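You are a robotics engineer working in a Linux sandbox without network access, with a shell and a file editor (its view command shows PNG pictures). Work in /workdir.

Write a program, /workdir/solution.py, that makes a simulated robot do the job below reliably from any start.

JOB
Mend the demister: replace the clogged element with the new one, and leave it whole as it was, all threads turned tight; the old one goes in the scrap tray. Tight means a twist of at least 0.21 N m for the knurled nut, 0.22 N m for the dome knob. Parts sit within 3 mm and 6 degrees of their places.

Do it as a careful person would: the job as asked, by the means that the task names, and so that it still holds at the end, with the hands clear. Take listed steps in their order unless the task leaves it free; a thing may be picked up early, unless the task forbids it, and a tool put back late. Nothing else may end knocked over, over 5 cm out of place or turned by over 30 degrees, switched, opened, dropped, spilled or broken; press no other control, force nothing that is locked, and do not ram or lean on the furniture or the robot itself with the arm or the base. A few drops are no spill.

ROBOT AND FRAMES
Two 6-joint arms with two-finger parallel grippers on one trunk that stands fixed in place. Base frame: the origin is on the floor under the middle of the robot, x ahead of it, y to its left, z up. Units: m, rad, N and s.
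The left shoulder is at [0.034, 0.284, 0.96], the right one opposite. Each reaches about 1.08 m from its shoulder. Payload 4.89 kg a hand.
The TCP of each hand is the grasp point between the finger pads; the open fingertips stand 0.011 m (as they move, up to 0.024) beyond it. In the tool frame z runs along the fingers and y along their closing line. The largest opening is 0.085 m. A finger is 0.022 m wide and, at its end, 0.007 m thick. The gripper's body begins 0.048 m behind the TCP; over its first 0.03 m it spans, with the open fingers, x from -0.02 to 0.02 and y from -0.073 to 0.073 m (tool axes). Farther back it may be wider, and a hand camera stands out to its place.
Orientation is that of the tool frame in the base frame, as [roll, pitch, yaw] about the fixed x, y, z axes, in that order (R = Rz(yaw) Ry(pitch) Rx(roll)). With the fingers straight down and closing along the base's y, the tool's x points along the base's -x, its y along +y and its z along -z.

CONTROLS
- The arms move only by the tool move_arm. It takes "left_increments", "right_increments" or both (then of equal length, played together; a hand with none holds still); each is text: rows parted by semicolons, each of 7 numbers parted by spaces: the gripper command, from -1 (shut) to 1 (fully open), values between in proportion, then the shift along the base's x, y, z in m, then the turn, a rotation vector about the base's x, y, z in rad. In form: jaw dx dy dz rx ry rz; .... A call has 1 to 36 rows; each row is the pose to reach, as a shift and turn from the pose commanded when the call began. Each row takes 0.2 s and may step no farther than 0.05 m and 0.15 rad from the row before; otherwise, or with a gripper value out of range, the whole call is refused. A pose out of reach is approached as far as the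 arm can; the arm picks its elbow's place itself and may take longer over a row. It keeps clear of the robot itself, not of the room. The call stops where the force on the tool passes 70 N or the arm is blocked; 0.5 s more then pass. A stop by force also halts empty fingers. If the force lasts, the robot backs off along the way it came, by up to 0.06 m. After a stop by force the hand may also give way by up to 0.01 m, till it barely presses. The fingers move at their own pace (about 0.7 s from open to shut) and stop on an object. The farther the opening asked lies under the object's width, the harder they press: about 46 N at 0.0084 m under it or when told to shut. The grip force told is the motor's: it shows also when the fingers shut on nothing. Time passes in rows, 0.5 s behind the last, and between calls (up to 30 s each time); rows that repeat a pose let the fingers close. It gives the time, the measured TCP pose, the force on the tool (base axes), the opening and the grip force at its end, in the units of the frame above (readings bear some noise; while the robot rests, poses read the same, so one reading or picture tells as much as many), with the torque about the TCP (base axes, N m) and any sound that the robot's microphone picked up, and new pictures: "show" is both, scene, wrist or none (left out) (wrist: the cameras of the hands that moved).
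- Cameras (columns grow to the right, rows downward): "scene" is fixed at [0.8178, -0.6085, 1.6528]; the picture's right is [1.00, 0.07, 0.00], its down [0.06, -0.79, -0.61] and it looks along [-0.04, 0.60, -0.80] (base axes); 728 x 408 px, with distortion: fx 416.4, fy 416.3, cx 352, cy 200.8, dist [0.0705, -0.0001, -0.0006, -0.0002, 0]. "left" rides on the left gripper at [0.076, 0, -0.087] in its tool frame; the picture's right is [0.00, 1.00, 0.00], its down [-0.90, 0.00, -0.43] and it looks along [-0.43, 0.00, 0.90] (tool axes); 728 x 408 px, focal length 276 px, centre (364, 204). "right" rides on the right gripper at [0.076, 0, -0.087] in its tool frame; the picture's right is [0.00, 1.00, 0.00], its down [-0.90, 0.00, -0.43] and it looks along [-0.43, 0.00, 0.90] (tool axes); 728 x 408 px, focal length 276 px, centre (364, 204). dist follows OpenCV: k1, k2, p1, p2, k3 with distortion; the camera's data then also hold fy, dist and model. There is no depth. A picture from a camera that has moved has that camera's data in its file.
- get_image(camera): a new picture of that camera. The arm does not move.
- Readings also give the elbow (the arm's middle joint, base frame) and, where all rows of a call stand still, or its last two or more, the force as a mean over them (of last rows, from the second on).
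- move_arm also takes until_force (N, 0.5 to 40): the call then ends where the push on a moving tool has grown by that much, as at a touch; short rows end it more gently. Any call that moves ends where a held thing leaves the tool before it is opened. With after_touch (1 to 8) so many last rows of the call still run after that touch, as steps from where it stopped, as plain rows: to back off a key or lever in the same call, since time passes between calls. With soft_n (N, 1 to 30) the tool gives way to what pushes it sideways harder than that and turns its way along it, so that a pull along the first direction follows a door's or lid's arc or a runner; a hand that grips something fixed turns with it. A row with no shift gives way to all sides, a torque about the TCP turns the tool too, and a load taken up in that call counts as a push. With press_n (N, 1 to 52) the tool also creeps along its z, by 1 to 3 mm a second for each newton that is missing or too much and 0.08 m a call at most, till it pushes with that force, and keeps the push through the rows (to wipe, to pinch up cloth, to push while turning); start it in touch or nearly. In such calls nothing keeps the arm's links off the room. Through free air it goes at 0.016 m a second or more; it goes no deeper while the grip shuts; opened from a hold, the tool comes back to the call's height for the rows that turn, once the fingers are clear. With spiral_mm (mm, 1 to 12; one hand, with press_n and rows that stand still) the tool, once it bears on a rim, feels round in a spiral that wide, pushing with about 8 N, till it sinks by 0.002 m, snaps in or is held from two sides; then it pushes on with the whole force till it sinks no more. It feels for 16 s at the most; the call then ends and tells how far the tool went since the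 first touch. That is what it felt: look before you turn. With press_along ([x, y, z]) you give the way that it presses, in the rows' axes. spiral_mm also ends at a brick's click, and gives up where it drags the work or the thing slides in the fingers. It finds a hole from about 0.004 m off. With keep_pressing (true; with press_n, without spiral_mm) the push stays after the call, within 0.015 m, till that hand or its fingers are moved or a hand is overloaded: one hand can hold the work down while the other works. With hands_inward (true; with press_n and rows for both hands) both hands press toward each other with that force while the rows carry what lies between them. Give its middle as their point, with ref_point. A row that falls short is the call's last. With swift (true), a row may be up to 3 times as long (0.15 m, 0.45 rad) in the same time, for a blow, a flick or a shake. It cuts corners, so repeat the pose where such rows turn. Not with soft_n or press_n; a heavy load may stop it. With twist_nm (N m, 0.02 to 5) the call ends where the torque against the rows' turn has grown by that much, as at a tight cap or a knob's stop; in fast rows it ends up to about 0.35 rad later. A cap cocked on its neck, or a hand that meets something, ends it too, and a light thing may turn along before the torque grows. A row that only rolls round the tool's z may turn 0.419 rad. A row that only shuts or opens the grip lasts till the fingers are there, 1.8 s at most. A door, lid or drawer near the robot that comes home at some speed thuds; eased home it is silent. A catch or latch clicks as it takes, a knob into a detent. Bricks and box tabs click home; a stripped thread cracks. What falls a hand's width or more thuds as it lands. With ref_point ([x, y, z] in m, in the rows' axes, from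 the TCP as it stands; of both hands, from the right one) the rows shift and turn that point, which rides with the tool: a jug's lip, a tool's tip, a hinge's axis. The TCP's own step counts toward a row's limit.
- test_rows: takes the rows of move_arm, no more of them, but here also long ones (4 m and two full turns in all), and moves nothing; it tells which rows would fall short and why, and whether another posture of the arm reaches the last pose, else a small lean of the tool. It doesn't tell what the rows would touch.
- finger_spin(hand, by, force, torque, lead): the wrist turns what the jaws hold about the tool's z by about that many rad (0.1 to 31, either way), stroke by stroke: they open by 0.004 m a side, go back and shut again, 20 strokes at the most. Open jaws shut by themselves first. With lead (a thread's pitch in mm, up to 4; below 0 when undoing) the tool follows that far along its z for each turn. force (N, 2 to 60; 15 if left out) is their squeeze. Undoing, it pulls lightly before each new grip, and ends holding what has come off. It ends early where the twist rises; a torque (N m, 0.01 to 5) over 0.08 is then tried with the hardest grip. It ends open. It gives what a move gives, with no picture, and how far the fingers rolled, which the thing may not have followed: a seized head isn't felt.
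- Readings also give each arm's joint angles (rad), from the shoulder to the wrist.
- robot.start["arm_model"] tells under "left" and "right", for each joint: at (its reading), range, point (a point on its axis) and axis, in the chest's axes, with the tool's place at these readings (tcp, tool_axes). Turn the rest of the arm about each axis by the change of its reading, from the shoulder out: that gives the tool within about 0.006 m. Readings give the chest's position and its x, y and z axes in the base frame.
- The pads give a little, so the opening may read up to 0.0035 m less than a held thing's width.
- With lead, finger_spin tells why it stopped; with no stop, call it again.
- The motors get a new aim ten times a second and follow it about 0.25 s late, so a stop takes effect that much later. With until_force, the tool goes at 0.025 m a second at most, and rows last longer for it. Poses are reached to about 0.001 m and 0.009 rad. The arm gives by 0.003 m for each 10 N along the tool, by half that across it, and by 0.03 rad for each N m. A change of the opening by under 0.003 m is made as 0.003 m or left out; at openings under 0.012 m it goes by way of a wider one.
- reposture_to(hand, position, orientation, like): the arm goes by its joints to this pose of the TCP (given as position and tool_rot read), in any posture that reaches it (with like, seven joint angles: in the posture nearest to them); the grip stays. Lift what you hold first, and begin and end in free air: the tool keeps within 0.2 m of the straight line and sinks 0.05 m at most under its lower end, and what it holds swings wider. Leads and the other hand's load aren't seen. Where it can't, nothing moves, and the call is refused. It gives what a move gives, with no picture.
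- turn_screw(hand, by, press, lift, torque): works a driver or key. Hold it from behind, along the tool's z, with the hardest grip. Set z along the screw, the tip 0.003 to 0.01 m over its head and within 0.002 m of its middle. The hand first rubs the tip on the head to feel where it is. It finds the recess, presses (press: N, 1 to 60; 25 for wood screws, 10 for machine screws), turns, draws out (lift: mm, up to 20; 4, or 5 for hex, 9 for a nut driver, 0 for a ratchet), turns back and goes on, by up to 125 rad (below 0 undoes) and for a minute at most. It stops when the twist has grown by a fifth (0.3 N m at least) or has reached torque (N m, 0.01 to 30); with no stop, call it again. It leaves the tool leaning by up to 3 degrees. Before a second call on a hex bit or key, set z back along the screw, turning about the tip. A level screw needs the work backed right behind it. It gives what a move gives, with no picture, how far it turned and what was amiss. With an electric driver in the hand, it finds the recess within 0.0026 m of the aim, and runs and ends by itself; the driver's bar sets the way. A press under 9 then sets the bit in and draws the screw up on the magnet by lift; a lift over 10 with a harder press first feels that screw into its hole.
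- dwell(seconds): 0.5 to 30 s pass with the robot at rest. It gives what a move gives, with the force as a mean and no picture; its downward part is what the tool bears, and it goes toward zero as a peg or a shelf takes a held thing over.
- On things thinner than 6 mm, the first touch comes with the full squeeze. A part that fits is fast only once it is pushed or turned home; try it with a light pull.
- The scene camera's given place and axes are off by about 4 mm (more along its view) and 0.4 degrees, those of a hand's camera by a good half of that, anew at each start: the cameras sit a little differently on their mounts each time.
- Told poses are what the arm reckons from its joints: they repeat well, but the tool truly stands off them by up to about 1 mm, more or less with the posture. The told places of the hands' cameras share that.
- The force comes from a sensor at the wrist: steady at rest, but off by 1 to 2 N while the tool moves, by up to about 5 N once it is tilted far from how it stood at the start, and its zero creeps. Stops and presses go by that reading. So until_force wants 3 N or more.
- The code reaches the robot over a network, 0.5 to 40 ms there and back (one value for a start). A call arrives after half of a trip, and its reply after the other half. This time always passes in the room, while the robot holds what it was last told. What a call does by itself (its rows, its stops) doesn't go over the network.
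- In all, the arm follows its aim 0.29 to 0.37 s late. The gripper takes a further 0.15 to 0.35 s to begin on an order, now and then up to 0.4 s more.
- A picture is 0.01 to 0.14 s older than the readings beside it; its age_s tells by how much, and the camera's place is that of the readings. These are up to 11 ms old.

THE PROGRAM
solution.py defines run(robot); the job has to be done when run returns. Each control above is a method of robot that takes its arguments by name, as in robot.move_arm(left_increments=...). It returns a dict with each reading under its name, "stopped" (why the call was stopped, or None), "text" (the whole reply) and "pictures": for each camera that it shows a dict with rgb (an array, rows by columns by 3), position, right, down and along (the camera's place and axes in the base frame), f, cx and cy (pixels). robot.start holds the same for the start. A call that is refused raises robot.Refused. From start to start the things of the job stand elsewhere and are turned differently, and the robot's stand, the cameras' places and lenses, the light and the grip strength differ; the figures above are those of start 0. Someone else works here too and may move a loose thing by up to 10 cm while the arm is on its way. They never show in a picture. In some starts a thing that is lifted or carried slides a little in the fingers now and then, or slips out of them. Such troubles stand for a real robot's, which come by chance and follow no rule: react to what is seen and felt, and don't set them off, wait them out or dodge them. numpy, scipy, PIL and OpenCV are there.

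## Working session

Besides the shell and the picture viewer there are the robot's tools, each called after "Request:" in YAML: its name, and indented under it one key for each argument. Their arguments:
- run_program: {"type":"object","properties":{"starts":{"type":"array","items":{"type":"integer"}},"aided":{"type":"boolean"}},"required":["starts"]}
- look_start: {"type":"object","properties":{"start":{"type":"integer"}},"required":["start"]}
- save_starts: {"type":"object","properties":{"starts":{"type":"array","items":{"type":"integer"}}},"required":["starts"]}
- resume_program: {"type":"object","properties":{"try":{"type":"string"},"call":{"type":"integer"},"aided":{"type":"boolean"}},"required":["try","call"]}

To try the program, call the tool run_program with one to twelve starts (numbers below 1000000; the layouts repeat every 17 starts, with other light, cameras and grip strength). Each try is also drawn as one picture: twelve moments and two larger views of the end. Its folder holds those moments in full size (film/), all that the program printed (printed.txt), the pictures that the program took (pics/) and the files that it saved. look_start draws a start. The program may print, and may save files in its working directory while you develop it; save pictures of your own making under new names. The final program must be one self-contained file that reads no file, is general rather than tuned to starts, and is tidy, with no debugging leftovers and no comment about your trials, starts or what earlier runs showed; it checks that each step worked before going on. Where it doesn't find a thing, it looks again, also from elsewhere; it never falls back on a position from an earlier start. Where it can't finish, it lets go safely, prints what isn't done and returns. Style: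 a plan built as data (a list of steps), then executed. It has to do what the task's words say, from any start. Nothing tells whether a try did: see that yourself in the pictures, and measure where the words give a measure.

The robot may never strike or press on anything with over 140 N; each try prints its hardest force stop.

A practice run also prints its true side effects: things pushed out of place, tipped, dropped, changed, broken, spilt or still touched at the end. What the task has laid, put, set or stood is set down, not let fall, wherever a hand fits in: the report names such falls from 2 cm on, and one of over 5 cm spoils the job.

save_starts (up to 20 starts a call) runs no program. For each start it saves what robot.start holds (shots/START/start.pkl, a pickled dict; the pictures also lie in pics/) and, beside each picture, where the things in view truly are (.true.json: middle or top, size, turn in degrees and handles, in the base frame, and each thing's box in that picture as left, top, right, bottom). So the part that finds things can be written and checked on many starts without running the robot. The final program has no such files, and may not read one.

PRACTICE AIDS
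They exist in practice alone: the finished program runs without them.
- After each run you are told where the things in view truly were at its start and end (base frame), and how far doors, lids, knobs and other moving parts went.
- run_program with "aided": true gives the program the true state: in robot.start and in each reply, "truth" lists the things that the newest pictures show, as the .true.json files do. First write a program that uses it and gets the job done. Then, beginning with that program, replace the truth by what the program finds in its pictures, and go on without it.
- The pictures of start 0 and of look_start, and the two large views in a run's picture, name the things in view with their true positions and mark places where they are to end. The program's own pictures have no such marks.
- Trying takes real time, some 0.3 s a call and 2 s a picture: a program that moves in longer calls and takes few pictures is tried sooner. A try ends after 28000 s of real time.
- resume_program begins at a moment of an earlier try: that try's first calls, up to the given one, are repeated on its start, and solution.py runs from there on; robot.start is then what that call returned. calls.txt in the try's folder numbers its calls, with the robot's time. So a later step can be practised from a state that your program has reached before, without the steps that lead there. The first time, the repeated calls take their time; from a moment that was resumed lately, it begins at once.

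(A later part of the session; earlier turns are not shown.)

```bash
cd /workdir && cat src/e_arm.py
```

```text
# ---------------------------------------------------------------- the arm

@dataclass(frozen=True)
class Pose:
    """A hand's pose with the closing line level. It leans about that line: below 0, its camera goes up."""
    point: np.ndarray
    yaw: float
    lean: float = 0.0

    @property
    def axes(self):
        return turn(self.yaw * UP) @ turn([0.0, -self.lean, 0.0]) @ np.diag([-1.0, 1.0, -1.0])

    def raised(self, by):
        return replace(self, point=self.point + by * UP)

    def at_least(self, z):
        return self.raised(max(z - self.point[2], 0.0))

    def balls(self, width):
        """Middles and radii of balls that cover the hand at this opening."""
        half, tip = width / 2, tip_reach(width)
        finger = [(0, half + 0.003, tip - 0.01, 0.011), (0, half + 0.008, tip - 0.03, 0.015),
                  (0, half + 0.018, -0.04, 0.02), (0, 0.05, -0.065, 0.023)]
        body = [(0, 0, -0.078, 0.032), (0, 0, -0.11, 0.042), (0, 0, -0.15, 0.045), (0, 0, -0.19, 0.048),
                (0, 0, -0.24, 0.065), (0.076, 0, -0.1, 0.03)]
        balls = np.array(body + finger + [(x, -y, z, r) for x, y, z, r in finger])
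        return self.point + balls[:, :3] @ self.axes.T, balls[:, 3]


class Arm:
    """One arm: its readings, its reach, and its moves. It keeps count of the pose last commanded."""
    OPEN = 0.085
    ROLL_END = 2.9

    def __init__(self, robot, side):
        self.robot, self.side, self.reading = robot, side, robot.start
        self.opening, self.held_width = self.OPEN, None
        self.aim_point, self.aim_axes = self.point, self.axes
        model = robot.start["arm_model"][side]
        points, axes = np.array(model["point"]), np.array(model["axis"])
        self.shoulder = robot.start["chest position"] + points[0]
        self.length = np.linalg.norm(np.cross(np.diff(points[2:5], axis=0), axes[1]), axis=1).sum()
        self.offset = (points[5] - points[0]) @ axes[1]
        self.wrist = abs((points[6] - points[5]) @ axes[5])
        self.hand = (model["tcp"] - points[5]) @ axes[6]

    def read(self, name):
        return np.array(self.reading[f"{self.side}_{name}"], float)

    @property
    def point(self):
        return self.read("position")

    @property
    def axes(self):
        return Rotation.from_euler("xyz", self.read("tool_rot")).as_matrix()

    @property
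    def width(self):
        return float(self.read("gripper_width"))

    @property
    def roll_angle(self):
        return self.read("joint angles")[6]

    @property
    def pose(self):
        """The commanded pose."""
        _, y, z = self.aim_axes.T
        yaw = np.arctan2(-y[0], y[1])
        return Pose(self.aim_point, yaw, np.arctan2(z @ heading(yaw), -z[2]))

    def posture(self, pose):
        """For a pose: the bearing of the arm's plane, the reach to spare, and the last joint's angle."""
        x, _, z = pose.axes.T
        wrist = pose.point - self.hand * z - self.shoulder
        bearing = np.arctan2(wrist[1], wrist[0]) - np.arcsin(self.offset / np.hypot(wrist[0], wrist[1]))
        bend = unit(np.cross(z, heading(bearing + np.pi / 2)))
        forearm = wrist - self.wrist * bend
        spare = self.length - np.hypot(forearm @ heading(bearing), forearm[2])
        return bearing, spare, np.arctan2(np.cross(x, bend) @ z, -bend @ x)

    def upright(self, point, roll=0.0):
        """The pose with the fingers straight down and the last joint at this angle."""
        return Pose(point, self.posture(Pose(point, 0.0))[0] - roll)

    def reaches(self, *poses):
        return all(spare > 0.012 and abs(roll) < self.ROLL_END + 0.05 for _, spare, roll in map(self.posture, poses))

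    def way(self, start, goal, step=0.04):
        """The poses of the rows from start to goal, turning the way that the last joint allows."""
        bearings = [self.posture(pose)[0] for pose in (start, goal)]
        swing = wrapped(goal.yaw - bearings[1]) - wrapped(start.yaw - bearings[0]) + bearings[1] - bearings[0]
        shift, tip = goal.point - start.point, goal.lean - start.lean
        count = int(max(np.linalg.norm(shift) / step, np.hypot(swing, tip) / 0.125)) + 1
        return [Pose(start.point + s * shift, start.yaw + s * swing, start.lean + s * tip)
                for s in np.arange(1, count + 1) / count]

    def play(self, rows, **options):
        """Run rows of (shift, turn). Tells why they were stopped, if they were."""
        jaw = np.clip(2 * self.opening / self.OPEN - 1, -1, 1)
        text = "; ".join(" ".join(f"{v:.5f}" for v in (jaw, *shift, *spin)) for shift, spin in rows)
        self.reading = self.robot.move_arm(**{self.side + "_increments": text}, **options)
        stopped, short = self.reading["stopped"], "out of reach" in self.reading["text"]
        shift, spin = rows[-1]
        if stopped and "on the row's line" in self.reading["text"]:
            along = unit(shift)
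            self.aim_point = self.aim_point + ((self.point - self.aim_point) @ along) * along
        elif stopped or short:
            self.aim_point, self.aim_axes = self.point, self.axes
        else:
            self.aim_point, self.aim_axes = self.aim_point + shift, turn(spin) @ self.aim_axes
        if self.held_width and self.width < self.held_width - 0.008:
            self.held_width = None
            raise Dropped("it slipped out of the fingers")
        if short:
            raise Trouble("a pose was out of reach")
        return stopped

    def follow(self, poses, **options):
        for first in range(0, len(poses), 22):
            rows = [(pose.point - self.aim_point, rotvec_of(pose.axes @ self.aim_axes.T))
                    for pose in poses[first:first + 22]]
            if self.play(rows, **options):
                return True
        return False

    def move(self, *goals, step=0.04):
        """Go through free air by way of these poses."""
        poses = [self.pose]
        for goal in goals:
            poses += self.way(poses[-1], goal, step)
        if self.follow(poses[1:] + poses[-1:]):
            raise Trouble("the hand was stopped on its way")
        if np.linalg.norm(self.point - self.aim_point) > 0.0012:
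            self.aim_point = self.point

    def feel(self, goal, force=4.0):
        """Go slowly toward a pose, till a touch. Tells whether there was one."""
        return self.follow(self.way(self.pose, goal, 0.006), until_force=force)

    def spiral(self, width_mm):
        """Feel round for the hole under the held part, and push it down."""
        self.play([(np.zeros(3), np.zeros(3))] * 2, press_n=8, spiral_mm=width_mm, press_along=[0, 0, -1])

    def roll(self, to, pitch=0.0, rate=0.4, pull=0.0, **options):
        """Roll the tool till the last joint is at this angle, following a thread; then draw it back by `pull`."""
        angle, z = to - self.roll_angle, self.aim_axes[:, 2]
        count = int(abs(angle) / rate) + 1
        rows = [(z * pitch * a / (2 * np.pi), z * a) for a in angle * np.arange(1, count + 1) / count]
        last = rows[-1][0] - pull * z, rows[-1][1]
        return self.play(rows + [last] * (2 if pull else 0), **options)

    def open(self, width=OPEN):
        self.opening, self.held_width = width, None
        self.play([(np.zeros(3), np.zeros(3))])

    def shut(self, width):
        """Shut the fingers. Tells whether they hold something of this width."""
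        self.open(0.0)
        self.held_width = width if abs(self.width - width + 0.001) < 0.004 else None
        return self.held_width is not None

    def twist(self, count=1):
        """The torque against a roll forward: the last reading, or its mean with some more."""
        values = [self.read("torque") @ -self.axes[:, 2]]
        for _ in range(count - 1):
            self.reading = self.robot.dwell(seconds=0.5)
            values.append(self.read("torque") @ -self.axes[:, 2])
        return np.mean(values)
```

```bash
cd /workdir && cat src/f_job.py
```

```text
# ---------------------------------------------------------------- the job

@dataclass
class Part:
    """A loose part: how it is handled, and where it is."""
    name: str
    shape: Shape
    seat: float                 # its foot over the cup's floor, when in place
    grip: float                 # the TCP over its foot
    width: float                # what the fingers close on
    lean: float = 0.0
    pitch: float = 0.0
    place: str = "demister"     # or "bench", "tray", "hand", "lost"
    foot: np.ndarray = None
    axis: np.ndarray = None

    @property
    def opening(self):
        return self.width + 0.016


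BENCH_GUESS = 0.74
THREAD_TURNS = 6.2
TIGHT = 0.34


class Job:
    def __init__(self, robot):
        self.robot = robot
        self.arm = Arm(robot, "right")
        self.mount = np.zeros(6)
        self.parts = {part.name: part for part in (
            Part("dome knob", KNOB, 0.100, 0.0275, 0.036, pitch=0.001),
            Part("dome", DOME, 0.0, 0.106, 0.040),
            Part("knurled nut", NUT, 0.058, 0.0275, 0.029, pitch=0.00125),
            Part("clamp plate", PLATE, 0.044, 0.0295, 0.024),
            Part("clogged element", ELEMENT, 0.0, 0.037, 0.052, lean=-0.6),
            Part("new element", ELEMENT, 0.0, 0.037, 0.052, lean=-0.6, place="lost"))}
        self.cup = self.bench = self.tray = self.tray_yaw = None
        self.views = []
        self.hold = None            # the held part's foot and axis in the tool's frame

    # ------------------------------------------------------------ looking

    def look(self, camera="right"):
        picture = self.robot.get_image(camera=camera)["pictures"][camera]
        if camera == "scene":
            return View(picture)
        return View(picture, self.mount, (self.arm.point, self.arm.axes, self.arm.width))

    def clear_left_arm(self):
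        left = Arm(self.robot, "left")
        home = left.shoulder + 0.37 * unit(flat(left.point - left.shoulder)) + 0.24 * UP
        left.move(replace(left.pose, point=home))

    def vantage(self, point, roll=0.0):
        """A high pose from which the hand's camera overlooks a place."""
        outward = flat(point - self.arm.shoulder)
        distance = np.clip(np.linalg.norm(outward) - 0.08, 0.5, 0.78)
        return self.arm.upright(at_height(self.arm.shoulder + distance * unit(outward), BENCH_GUESS + 0.36), roll)

    def find_demister(self):
        """Spot the dome from afar, and make sure of it from above."""
        def views():
            yield self.look("scene")
            yield self.look()
            for bearing in (0.4, 0.0, 0.8, -0.4):
                self.arm.move(self.vantage(self.arm.shoulder + 0.7 * heading(bearing)))
                yield self.look()

        reach = grid_about(at_height(self.arm.shoulder + 0.65 * heading(0.4), BENCH_GUESS + CUP_FLOOR), 0.45, 0.004)
        for view in views():
            foot, merit = best_place(CLOSED, view, reach)
            if merit > 0.5:
                self.arm.move(self.vantage(foot))
                self.views = [self.look()]
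                foot, merit = best_place(CLOSED, self.views[0], grid_about(foot, 0.08, 0.002))
                if merit > 0.6:
                    self.cup = fit(CLOSED, self.views, foot, shifts=np.diag([0.01, 0.01, 0.004])).foot
                    return
        raise Trouble("the demister was not found")

    def measure_demister(self):
        """Look at the demister from all sides; that gives its axis and the camera's true mount."""
        for _ in range(2):
            over, views = self.cup + (CLOSED.height + 0.042) * UP, []
            back = over - 0.04 * unit(flat(over - self.arm.shoulder))
            for point, roll, lean in ((back, 0.0, 0.6), (over, 0.0, 0.0), (over, -2.1, 0.0), (over, 2.1, 0.0),
                                      (back, 2.6, -0.6)):
                self.arm.move(replace(self.arm.upright(point, roll), lean=lean))
                views.append(self.look())
            found = fit(CLOSED, views, self.cup, shifts=np.eye(3) * 0.01, mount_spread=[0.003] * 3 + [0.005] * 3,
                        reaches=(10, 8, 6, 4, 3, 2, 2, 1.5, 1.5))
            self.cup, self.mount = found.foot, found.mount
            if found.support > 0.65:
                break
        else:
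            raise Trouble("the demister could not be measured")
        self.views[0].set_mount(self.mount)
        self.views += views
        self.bench = Bench(self.cup - CUP_FLOOR * UP)
        for part in self.parts.values():
            part.foot, part.axis = self.cup + part.seat * UP, UP

    def survey_bench(self):
        """Find the new element and the tray, and chart the room about them."""
        element = self.parts["new element"]
        element.foot = self.bench.middle
        self.seek(element, 0.36, self.views)
        self.tray = self.bench.middle
        self.seek_tray(0.36, self.views[:1] + self.views[-1:])
        self.bench.chart(self.views, self.gap_to_things(self.bench.cells) < 0.012)

    def other_views(self, point):
        """Views of a place: from where the hand is, then from several poses above it."""
        yield self.look()
        for roll in (0.0, 1.4, -1.4, 2.6):
            self.travel(self.vantage(point, roll))
            yield self.look()

    def seek(self, part, span=0.16, views=()):
        """Search the bench about a part's last place."""
        part.place = "lost"
        near = at_height(part.foot, self.bench.middle[2])
        feet = grid_about(near, span, 0.002)
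        feet = feet[self.gap_to_things(feet, tray=False) > part.shape.radius - 0.02]
        for view in chain(views, self.other_views(near)):
            foot, merit = best_place(part.shape, view, feet)
            if merit > 0.62:
                part.foot, part.axis, part.place = foot, UP, "bench"
                return
        raise Trouble(f"the {part.name} was not found")

    def seek_tray(self, span, views):
        more = self.other_views(self.tray)
        while True:
            middle, yaw, merit = find_tray(views, self.tray, span)
            if merit > 0.7:
                self.tray, self.tray_yaw = middle, yaw
                return
            views = [*views[-1:], next(more, None)]
            if views[-1] is None:
                raise Trouble("the scrap tray was not found")

    def sight(self, part, view, span=0.012):
        """Measure a part that rests about where it is thought to. Tells whether it is there."""
        foot, merit = best_place(part.shape, view, grid_about(part.foot, span, 0.001), part.axis)
        if merit < 0.45:
            return False
        found = fit(part.shape, [view], foot, part.axis, shifts=np.eye(3)[:2] * 0.003)
        if found.support > 0.55:
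            part.foot = found.foot
        return found.support > 0.55

    def check_hold(self, part):
        """Measure how the held part sits in the fingers."""
        view, tcp, axes = self.look(), self.arm.point, self.arm.axes
        x, y, z = axes.T
        foot, axis = tcp + axes @ self.hold[0], axes @ self.hold[1]

        def refined(foot, axis):
            return fit(part.shape, [view], foot, axis, shifts=(0.003 * x, 0.0005 * y, 0.003 * z), turns=(0.05 * y,))

        found = refined(foot, axis)
        if found.support < 0.75:
            slides = np.array([a * x + b * z for a in np.arange(-0.012, 0.0121, 0.001)
                               for b in np.arange(-0.012, 0.0201, 0.002)])
            middle = foot + 0.8 * part.shape.height * axis
            for tipped in (turn(tilt * y) @ axis for tilt in np.arange(-0.6, 0.61, 0.15)):
                guess, merit = best_place(part.shape, view, middle - 0.8 * part.shape.height * tipped + slides, tipped)
                if merit > 0.3:
                    found = max(found, refined(guess, tipped), key=lambda f: f.support)
        if found.support > 0.45:
            self.hold = (found.foot - tcp) @ axes, found.axis @ axes
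        view.cover(circles(part.shape.profile, found.foot, found.axis, 16))
        return view

    # ------------------------------------------------------------ room to work

    def posts(self, tray=True, but=None):
        """Upright cylinders (x, y, radius, top) that cover the known things."""
        posts = [(*self.cup[:2], r, self.cup[2] + top) for r, top in ((0.075, -0.015), (0.05, 0.009), (0.004, STUD_TOP))]
        for part in self.parts.values():
            if part.place not in ("hand", "lost") and part is not but:
                posts += [(*(part.foot + z * part.axis)[:2], r, (part.foot + z * part.axis)[2])
                          for r, z in part.shape.profile]
        if tray and self.tray_yaw is not None:
            ticks = np.linspace(-1, 1, 11)
            rim = np.array([p for t in ticks for p in ((t, -1, 0), (t, 1, 0), (-1, t, 0), (1, t, 0))])
            rim = self.tray + (TRAY_HALF - 0.003) * rim @ turn(self.tray_yaw * UP).T
            posts += [(x, y, 0.005, z + TRAY_RIM) for x, y, z in rim]
        return np.array(posts)

    def gap_to_things(self, points, tray=True):
        """The level distance from points to the nearest known thing."""
        gap = np.min([np.hypot(points[..., 0] - x, points[..., 1] - y) - r for x, y, r, _ in self.posts(False)], 0)
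        if tray and self.tray_yaw is not None:
            outside = np.abs(flat(points - self.tray) @ turn(self.tray_yaw * UP)) - TRAY_HALF
            gap = np.minimum(gap, np.linalg.norm(np.maximum(outside, 0.0), axis=-1))
        return gap

    def crowding(self, pose, part):
        """How much the open hand at this pose comes nearer to other things than it should."""
        middles, radii = pose.balls(part.opening)
        posts = self.posts(but=part)
        beside = np.linalg.norm(middles[:, None, :2] - posts[:, :2], axis=-1) - posts[:, 2]
        above = middles[:, None, 2] - posts[:, 3]
        gap = np.hypot(np.maximum(beside, 0), np.maximum(above, 0)) + np.minimum(np.maximum(beside, above), 0)
        to_tall = self.bench.lookup(self.bench.tall_gap, middles) + 0.25 * (middles[:, 2] - self.bench.middle[2])
        return np.sum(np.maximum(0.03 + radii - np.minimum(gap.min(1), to_tall), 0.0) ** 2)

    def roomiest(self, poses, part):
        """Of poses that differ in yaw, the one with room for the hand, the wrist toward the robot, little turning."""
        poses = [pose for pose in poses if self.arm.reaches(pose, pose.at_least(self.transit(part)))]
        if not poses:
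            raise Trouble(f"the {part.name} is out of reach")

        def cost(pose):
            outward = -pose.axes[:, 2] @ unit(flat(pose.point - self.arm.shoulder))
            return (self.crowding(pose, part) + 6e-4 * outward
                    + 1e-5 * abs(self.arm.posture(pose)[2] - self.arm.roll_angle))
        return min(poses, key=cost)

    def parking_spot(self, part):
        """A bare spot near the demister, well inside the bench's edges and clear of everything."""
        cells = self.bench.cells
        room = np.minimum(self.bench.distance_to(~self.bench.bare) - 0.015, self.gap_to_things(cells))
        room = np.minimum(room - part.shape.radius, 0.045 + 0.2 * part.shape.height)
        stretch = apart(cells, self.arm.shoulder)
        merit = room - 0.05 * apart(cells, self.cup) - 0.3 * np.maximum(stretch - 0.76, 0.0)
        merit[(room < 0.012) | (stretch > 0.86)] = -np.inf
        if merit.max() == -np.inf:
            raise Trouble(f"there is no room for the {part.name}")
        return cells[np.unravel_index(merit.argmax(), merit.shape)]

    # ------------------------------------------------------------ moving

    def transit(self, part=None):
        """The TCP's height at which the hand, with a part in it, passes over the demister."""
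        return self.cup[2] + max(CLOSED.height + 0.04, STUD_TOP + 0.02 + (part.grip if part else 0.0))

    def travel(self, goal, part=None):
        """Up, across and down to a pose. Where the turn is out of reach on the way, turn nearer the robot."""
        arm, height = self.arm, self.transit(part)
        if apart(goal.point, arm.aim_point) < 0.012 and len(arm.way(arm.pose, goal, 1.0)) == 1:
            return arm.move(goal)
        start, over = arm.pose.at_least(height), goal.at_least(height)
        route = [start, over]
        if not arm.reaches(*arm.way(start, over)):
            near = at_height(self.vantage(self.cup).point, height + 0.03)
            route[1:1] = [arm.upright(near, np.clip(arm.posture(pose)[2], -2.7, 2.7)) for pose in route]
        arm.move(*route, goal)

    def holding(self, part, foot, yaw):
        """The pose that has the held part upright with its foot at this point."""
        offset, axis = self.hold
        lean = np.arctan2(-axis[0], -axis[2])
        pose = Pose(foot, yaw, part.lean if abs(lean - part.lean) < 0.025 else lean)
        middle = offset + 0.5 * part.shape.height * axis
        return replace(pose, point=foot + 0.5 * part.shape.height * UP - pose.axes @ middle)

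    def foot_height(self):
        return (self.arm.point + self.arm.axes @ self.hold[0])[2]

    def grasp(self, part):
        """Shut the fingers on a part. Tells whether they have it."""
        if not self.arm.shut(part.width):
            self.arm.open(part.opening)
            return False
        self.hold = (part.foot - self.arm.point) @ self.arm.axes * [1, 0, 1], part.axis @ self.arm.axes
        part.place = "hand"
        return True

    def release(self, part, place, foot):
        """Let go, draw the hand up, and see whether the part is where it was put."""
        self.arm.open(part.opening)
        part.place, part.foot, part.axis = place, foot, UP
        self.arm.move(self.arm.pose.raised(0.05))
        return self.sight(part, self.look())

    # ------------------------------------------------------------ taking

    def reach_for(self, part):
        """Bring the open fingers about a part, looking on the way. Tells whether they got there."""
        arm = self.arm
        if part.pitch and part.place == "demister":
            pose = arm.upright(part.foot, arm.ROLL_END)
        else:
            pose = self.roomiest([Pose(part.foot + part.grip * UP, yaw, part.lean) for yaw in YAWS], part)
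        arm.opening = part.opening
        for height in (0.05, 0.0):
            pose = replace(pose, point=part.foot + (part.grip + height) * UP)
            if height:
                self.travel(pose)
            elif arm.feel(pose, 5.0):
                arm.move(arm.pose.raised(0.05))
                return False
            if not self.sight(part, self.look()):
                arm.move(arm.pose.at_least(part.foot[2] + part.grip + 0.05))
                self.seek(part)
                return False
            if part.place == "demister":
                part.foot = at_height(self.cup, part.foot[2]) if part.pitch else part.foot
        if apart(part.foot, arm.point) > 0.0008:
            arm.move(replace(pose, point=part.foot + part.grip * UP))
        return True

    def take(self, part):
        """Pick a part up from where it is, and lift it to where it can be carried."""
        arm = self.arm
        if part.place == "lost":
            self.seek(part)
        on_stud = part.place == "demister"
        for _ in range(4):
            if self.reach_for(part) and self.grasp(part):
                break
        else:
            raise Trouble(f"the {part.name} could not be gripped")
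        if on_stud and part.pitch:
            self.unscrew(part)
        top = arm.pose.at_least(self.transit(part))
        if not on_stud:
            arm.move(top, step=0.025)
        elif arm.feel(top, 15.0):
            raise Trouble(f"the {part.name} is stuck on the stud")
        self.check_hold(part)
        lack = self.cup[2] + STUD_TOP + 0.012 - self.foot_height()
        if lack > 0:
            arm.move(arm.pose.raised(lack))

    def regrip(self, part, roll):
        """Take a new grip on a part that is on its thread, with the last joint at this angle."""
        arm = self.arm
        part.place, part.foot = "demister", at_height(self.cup, self.foot_height())
        arm.open(part.width + 0.010)
        arm.move(arm.upright(part.foot + part.grip * UP, arm.roll_angle))
        arm.roll(roll)
        if not self.grasp(part):
            raise Trouble(f"the grip on the {part.name} was lost")

    def unscrew(self, part):
        """Undo a part stroke by stroke, till it follows a light pull."""
        arm = self.arm
        for stroke in range(12):
            before, angle = arm.point[2], arm.roll_angle
            if stroke == 0:
                arm.roll(angle - 1.0, part.pitch, rate=0.1)
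            arm.roll(-arm.ROLL_END, part.pitch, pull=0.0025)
            if arm.point[2] - before - part.pitch * (angle - arm.roll_angle) / (2 * np.pi) > 0.0015:
                return
            self.regrip(part, arm.ROLL_END)
        raise Trouble(f"the {part.name} does not come off")

    # ------------------------------------------------------------ putting

    def carry(self, part, foot):
        """Bring the held part over a place. Gives the yaw to lower it with, and a view from there."""
        pose = self.roomiest([self.holding(part, foot, yaw) for yaw in YAWS], part)
        self.travel(pose.at_least(self.arm.aim_point[2]), part)
        return pose.yaw, self.check_hold(part)

    def set_down(self, part, place, foot, yaw):
        arm = self.arm
        arm.move(self.holding(part, foot + 0.025 * UP, yaw), step=0.025)
        self.check_hold(part)
        if not arm.feel(self.holding(part, foot - 0.012 * UP, yaw)) or self.foot_height() > foot[2] + 0.006:
            arm.move(arm.pose.at_least(self.transit(part)))
            return False
        if not self.release(part, place, foot):
            raise Dropped("it does not stand where it was put")
        return True

    def park(self, part):
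        for _ in range(4):
            spot = self.parking_spot(part)
            if self.set_down(part, "bench", spot, self.carry(part, spot)[0]):
                return
            self.bench.bare &= apart(self.bench.cells, spot) > part.shape.radius
        raise Trouble(f"the {part.name} could not be set down")

    def scrap(self, part):
        for _ in range(4):
            spot = self.tray
            yaw, view = self.carry(part, spot + TRAY_FLOOR * UP)
            self.seek_tray(0.14, [self.look("scene"), view])
            if apart(spot, self.tray) < 0.012 and self.set_down(part, "tray", self.tray + TRAY_FLOOR * UP, yaw):
                return
        raise Trouble(f"the {part.name} could not be set in the tray")

    def lower_on_stud(self, part):
        """Slip the held part over the stud, down to its seat or to the start of its thread."""
        arm = self.arm
        rest = self.cup + (part.seat + THREAD_TURNS * part.pitch) * UP
        over = self.cup + (STUD_TOP + 0.01) * UP
        if part.pitch:
            yaw = arm.upright(over, -arm.ROLL_END).yaw
            self.travel(self.holding(part, over + 0.01 * UP, yaw), part)
        else:
            yaw = self.carry(part, rest)[0]
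        for width_mm in (4, 6, 8):
            arm.move(self.holding(part, over, yaw))
            self.check_hold(part)
            arm.move(self.holding(part, over, yaw))
            for _ in range(2):
                arm.feel(replace(arm.pose, point=arm.aim_point - (self.foot_height() - rest[2] + 0.008) * UP))
                if self.foot_height() > rest[2] + 0.003:
                    arm.spiral(width_mm)
                if self.foot_height() < rest[2] + 0.003:
                    return
            arm.feel(arm.pose.raised(over[2] - self.foot_height()), 15.0)
        raise Trouble(f"the {part.name} does not go down the stud")

    def start_thread(self, part):
        """Turn the part under a light push till it resists a light pull."""
        arm = self.arm
        for _ in range(3):
            arm.roll(arm.ROLL_END, rate=0.3, press_n=5, twist_nm=0.15)
            before = arm.point[2]
            arm.play([(0.004 * UP, np.zeros(3))] * 3)
            if arm.point[2] - before < 0.0012:
                return
            arm.roll(-arm.ROLL_END)
            arm.feel(arm.pose.raised(-0.008))
        raise Trouble(f"the thread of the {part.name} does not catch")

    def run_down(self, part):
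        """Screw a started part down, slowly near its seat, and tighten it in small steps."""
        arm, turned = self.arm, 2 * self.arm.ROLL_END
        while turned < 2 * np.pi * (THREAD_TURNS + 2):
            self.regrip(part, -arm.ROLL_END)
            near = turned + 2 * arm.ROLL_END > 2 * np.pi * (THREAD_TURNS - 0.6)
            seated = arm.roll(arm.ROLL_END, part.pitch, rate=0.17 if near else 0.4, twist_nm=0.1)
            turned += arm.roll_angle + arm.ROLL_END
            if seated and self.tighten(part):
                return
        raise Trouble(f"the {part.name} does not tighten")

    def tighten(self, part):
        arm = self.arm
        if arm.roll_angle > arm.ROLL_END - 1.4:
            self.regrip(part, 0.0)
        for _ in range(18):
            arm.roll(arm.roll_angle + 0.07, pull=1e-6)
            if arm.twist() > TIGHT - 0.06 and arm.twist(4) > TIGHT:
                return True
        return False

    def mount_part(self, part):
        self.lower_on_stud(part)
        if part.pitch:
            self.start_thread(part)
            self.run_down(part)
        if not self.release(part, "demister", self.cup + part.seat * UP) or apart(part.foot, self.cup) > 0.003:
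            raise Dropped("it does not sit in its place")

    # ------------------------------------------------------------ the steps

    def transfer(self, name, put):
        """Take a part and put it somewhere; fetch it again if it gets away."""
        part = self.parts[name]
        for _ in range(5):
            try:
                self.take(part)
                return put(self, part)
            except Dropped as trouble:
                print(f"The {name}: {trouble}; looking for it.")
                part.place, part.foot = "lost", self.arm.point
                self.arm.open(part.opening)
        raise Trouble(f"the {name} keeps getting away")

    def stand_clear(self):
        self.travel(self.vantage(self.cup))

    def give_up(self):
        self.arm.open()


YAWS = np.linspace(-np.pi, np.pi, 48, endpoint=False)

PLAN = [
    ("draw the left arm back", Job.clear_left_arm),
    ("find the demister", Job.find_demister),
    ("measure the demister", Job.measure_demister),
    ("find the new element and the tray", Job.survey_bench),
    ("unscrew the dome knob", Job.transfer, "dome knob", Job.park),
    ("lift the dome off", Job.transfer, "dome", Job.park),
    ("unscrew the knurled nut", Job.transfer, "knurled nut", Job.park),
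    ("lift the clamp plate off", Job.transfer, "clamp plate", Job.park),
    ("put the clogged element in the scrap tray", Job.transfer, "clogged element", Job.scrap),
    ("fit the new element", Job.transfer, "new element", Job.mount_part),
    ("fit the clamp plate", Job.transfer, "clamp plate", Job.mount_part),
    ("screw the knurled nut tight", Job.transfer, "knurled nut", Job.mount_part),
    ("fit the dome", Job.transfer, "dome", Job.mount_part),
    ("screw the dome knob tight", Job.transfer, "dome knob", Job.mount_part),
    ("stand clear", Job.stand_clear),
]


def run(robot):
    job = Job(robot)
    for number, (title, action, *arguments) in enumerate(PLAN):
        try:
            action(job, *arguments)
        except (Trouble, robot.Refused) as trouble:
            job.give_up()
            print(f"Stopped: {trouble}. Not done: " + "; ".join(step[0] for step in PLAN[number:]) + ".")
            return
        print(f"Done: {title}.")
```

```bash
cd /workdir && cat dev/hook.py dev/vt.py; ls runs; ls runs/012_start45 | head -20
```

```text
# ======================= development hook (not part of the program)
import pickle as _pk, time as _tm, traceback as _tb, sys as _sys
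np.set_printoptions(precision=4, suppress=True, linewidth=250)
_log = None
def _say(*a):
    global _log
    if _log is None: _log = open('log.txt', 'w')
    print(*a, file=_log, flush=True)
def _where():
    f = _sys._getframe(2); names = []
    while f:
        if f.f_code.co_name not in ('run', '_run', 'play', 'follow', 'call', '<module>', '_run_code', '_run_module_as_main', 'w', 'run_path', '_run_module_code'): names.append(f.f_code.co_name)
        f = f.f_back
    return '<'.join(names[:4])
class _Spy:
    def __init__(s, r): s.r = r; s.start = r.start; s.Refused = r.Refused; s.last = r.start; s.n = 0; s.t0 = _tm.time(); s.seen = {}
    def __getattr__(s, name):
        def call(**kw):
            s.n += 1
            out = getattr(s.r, name)(**kw)
            if name == 'get_image':
                l = s.last
                d = dict(out, p=np.array(l['right_position']), R=Rotation.from_euler('xyz', l['right_tool_rot']).as_matrix(), w=l['right_gripper_width'], where=_where(), mount=getattr(_JOB[0], 'mount', None) if _JOB else None)
                _pk.dump(d, open('v%03d.pkl' % s.n, 'wb'))
                news = []
                for t in out.get('truth', []):
                    if 'centre' in t and 'foot_top_z' in t or t['name'] == 'scrap tray' and 'top' in t:
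                        key = (t.get('centre', t.get('top')), t.get('tilt'), t.get('yaw'))
                        if s.seen.get((t['name'], 'top' in t)) != key: news.append('%s %s tilt %s yaw %s' % (t['name'], *key))
                        s.seen[t['name'], 'top' in t] = key
                _say('#%d PIC %s %s | %s' % (s.n, kw['camera'], _where(), '; '.join(news)))
            else:
                s.last = out
                opts = {k: v for k, v in kw.items() if 'increments' not in k}
                extra = [x for x in out['text'].split('\n') if x and not x.startswith(('left_', 'right_', 'time_s', 'chest', 'right joints'))]
                _say('#%d t%.0f rt%.0f %s %s p%s q6 %.2f F%s Tz %.2f w %.4f %s' % (s.n, out['time_s'], _tm.time() - s.t0, _where(), opts or '', out['right_position'], out['right_joint angles'][6], out['right_wrist_force'], out['right_torque'][2], out['right_gripper_width'], ' / '.join(e[:150] for e in extra)))
            return out
        return call
_JOB = []
def _wrap(name, fmt):
    f = globals()[name]
    def w(*a, **k):
        r = f(*a, **k); _say('      ', name, fmt(r, a)); return r
    globals()[name] = w
_wrap('fit', lambda r, a: 'foot %s axis %s support %.2f' % (r.foot, r.axis, r.support))
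_wrap('best_place', lambda r, a: '%s %.2f' % r)
_wrap('find_tray', lambda r, a: '%s %.2f %.2f' % r)
_init = Job.__init__
def _jinit(s, r): _init(s, r); _JOB.append(s)
Job.__init__ = _jinit
_transfer = Job.transfer
_run = run
def _stepped(i, step):
    def w(job, *a):
        _say('==== STEP', i, step[0], 'call', job.robot.n)
        _pk.dump({k: (v if k not in ('parts', 'bench') else None) for k, v in job.__dict__.items() if k not in ('robot', 'arm', 'views')} | dict(parts={n: (p.place, p.foot, p.axis) for n, p in job.parts.items()}, bench=job.bench and job.bench.__dict__, aim=(job.arm.aim_point, job.arm.aim_axes, job.arm.opening)), open('state%02d.pkl' % i, 'wb'))
        return step[1](job, *a)
    return (step[0], w, *step[2:])
PLAN = [_stepped(i, s) for i, s in enumerate(PLAN)]
def run(robot):
    try: _run(_Spy(robot))
    except Exception:
        _say(_tb.format_exc()); raise
import sys,pickle,glob,json,os,time
import numpy as np, cv2
np.set_printoptions(precision=4,suppress=True,linewidth=200)
for f in sorted(glob.glob('/workdir/src/*.py')): exec(compile(open(f).read(),f,'exec'))
def loadv(f,mount=None):
    r=pickle.load(open(f,'rb')); name,p=list(r['pictures'].items())[0]
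    hand=(r['p'],r['R'],r['w']) if name!='scene' and 'p' in r else None
    v=View(p,mount,hand); v.truth={t['name']:t for t in r.get('truth',[])}; return v
def draw(v,items=(),box=None,k=1,mask=False,gamma=0.75):
    l,t,r,b=box or (0,0,728,408)
    im=v.picture['rgb'][:,:,::-1].copy()
    im=(255*(im/255.)**gamma).astype(np.uint8)
    if mask: im[v.blocked,2]=np.clip(im[v.blocked,2].astype(int)+70,0,255)
    im=cv2.resize(im[t:b,l:r],None,fx=k,fy=k,interpolation=cv2.INTER_CUBIC)
    for shape,foot,axis in items:
        for p in (outline(shape,np.array(foot),np.array(axis),v)[1]+0.5-[l,t])*k: cv2.circle(im,(int(p[0]),int(p[1])),1 if k>2 else 0,(0,255,0),-1)
    return im
def grid(ims,cols,out='/workdir/pics/m.png'):
    ims=list(ims)
    while len(ims)%cols: ims.append(np.zeros_like(ims[0]))
    cv2.imwrite(out,np.vstack([np.hstack(ims[i:i+cols]) for i in range(0,len(ims),cols)]))
002_start2
003_start2
004_start2
005_start2
006_start17
006_start18
006_start20
006_start21
006_start22
006_start23
006_start24
006_start25
006_start26
006_start27
006_start28
006_start30
007_start2
008_start2
009_start2
010_start2
011_start2
012_start34
012_start36
012_start38
012_start45
calls.txt
film
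film.png
log.txt
pics
printed.txt
solution.py
state00.pkl
state01.pkl
state02.pkl
state03.pkl
state04.pkl
state05.pkl
state06.pkl
state07.pkl
state08.pkl
state09.pkl
state10.pkl
state11.pkl
state12.pkl
```

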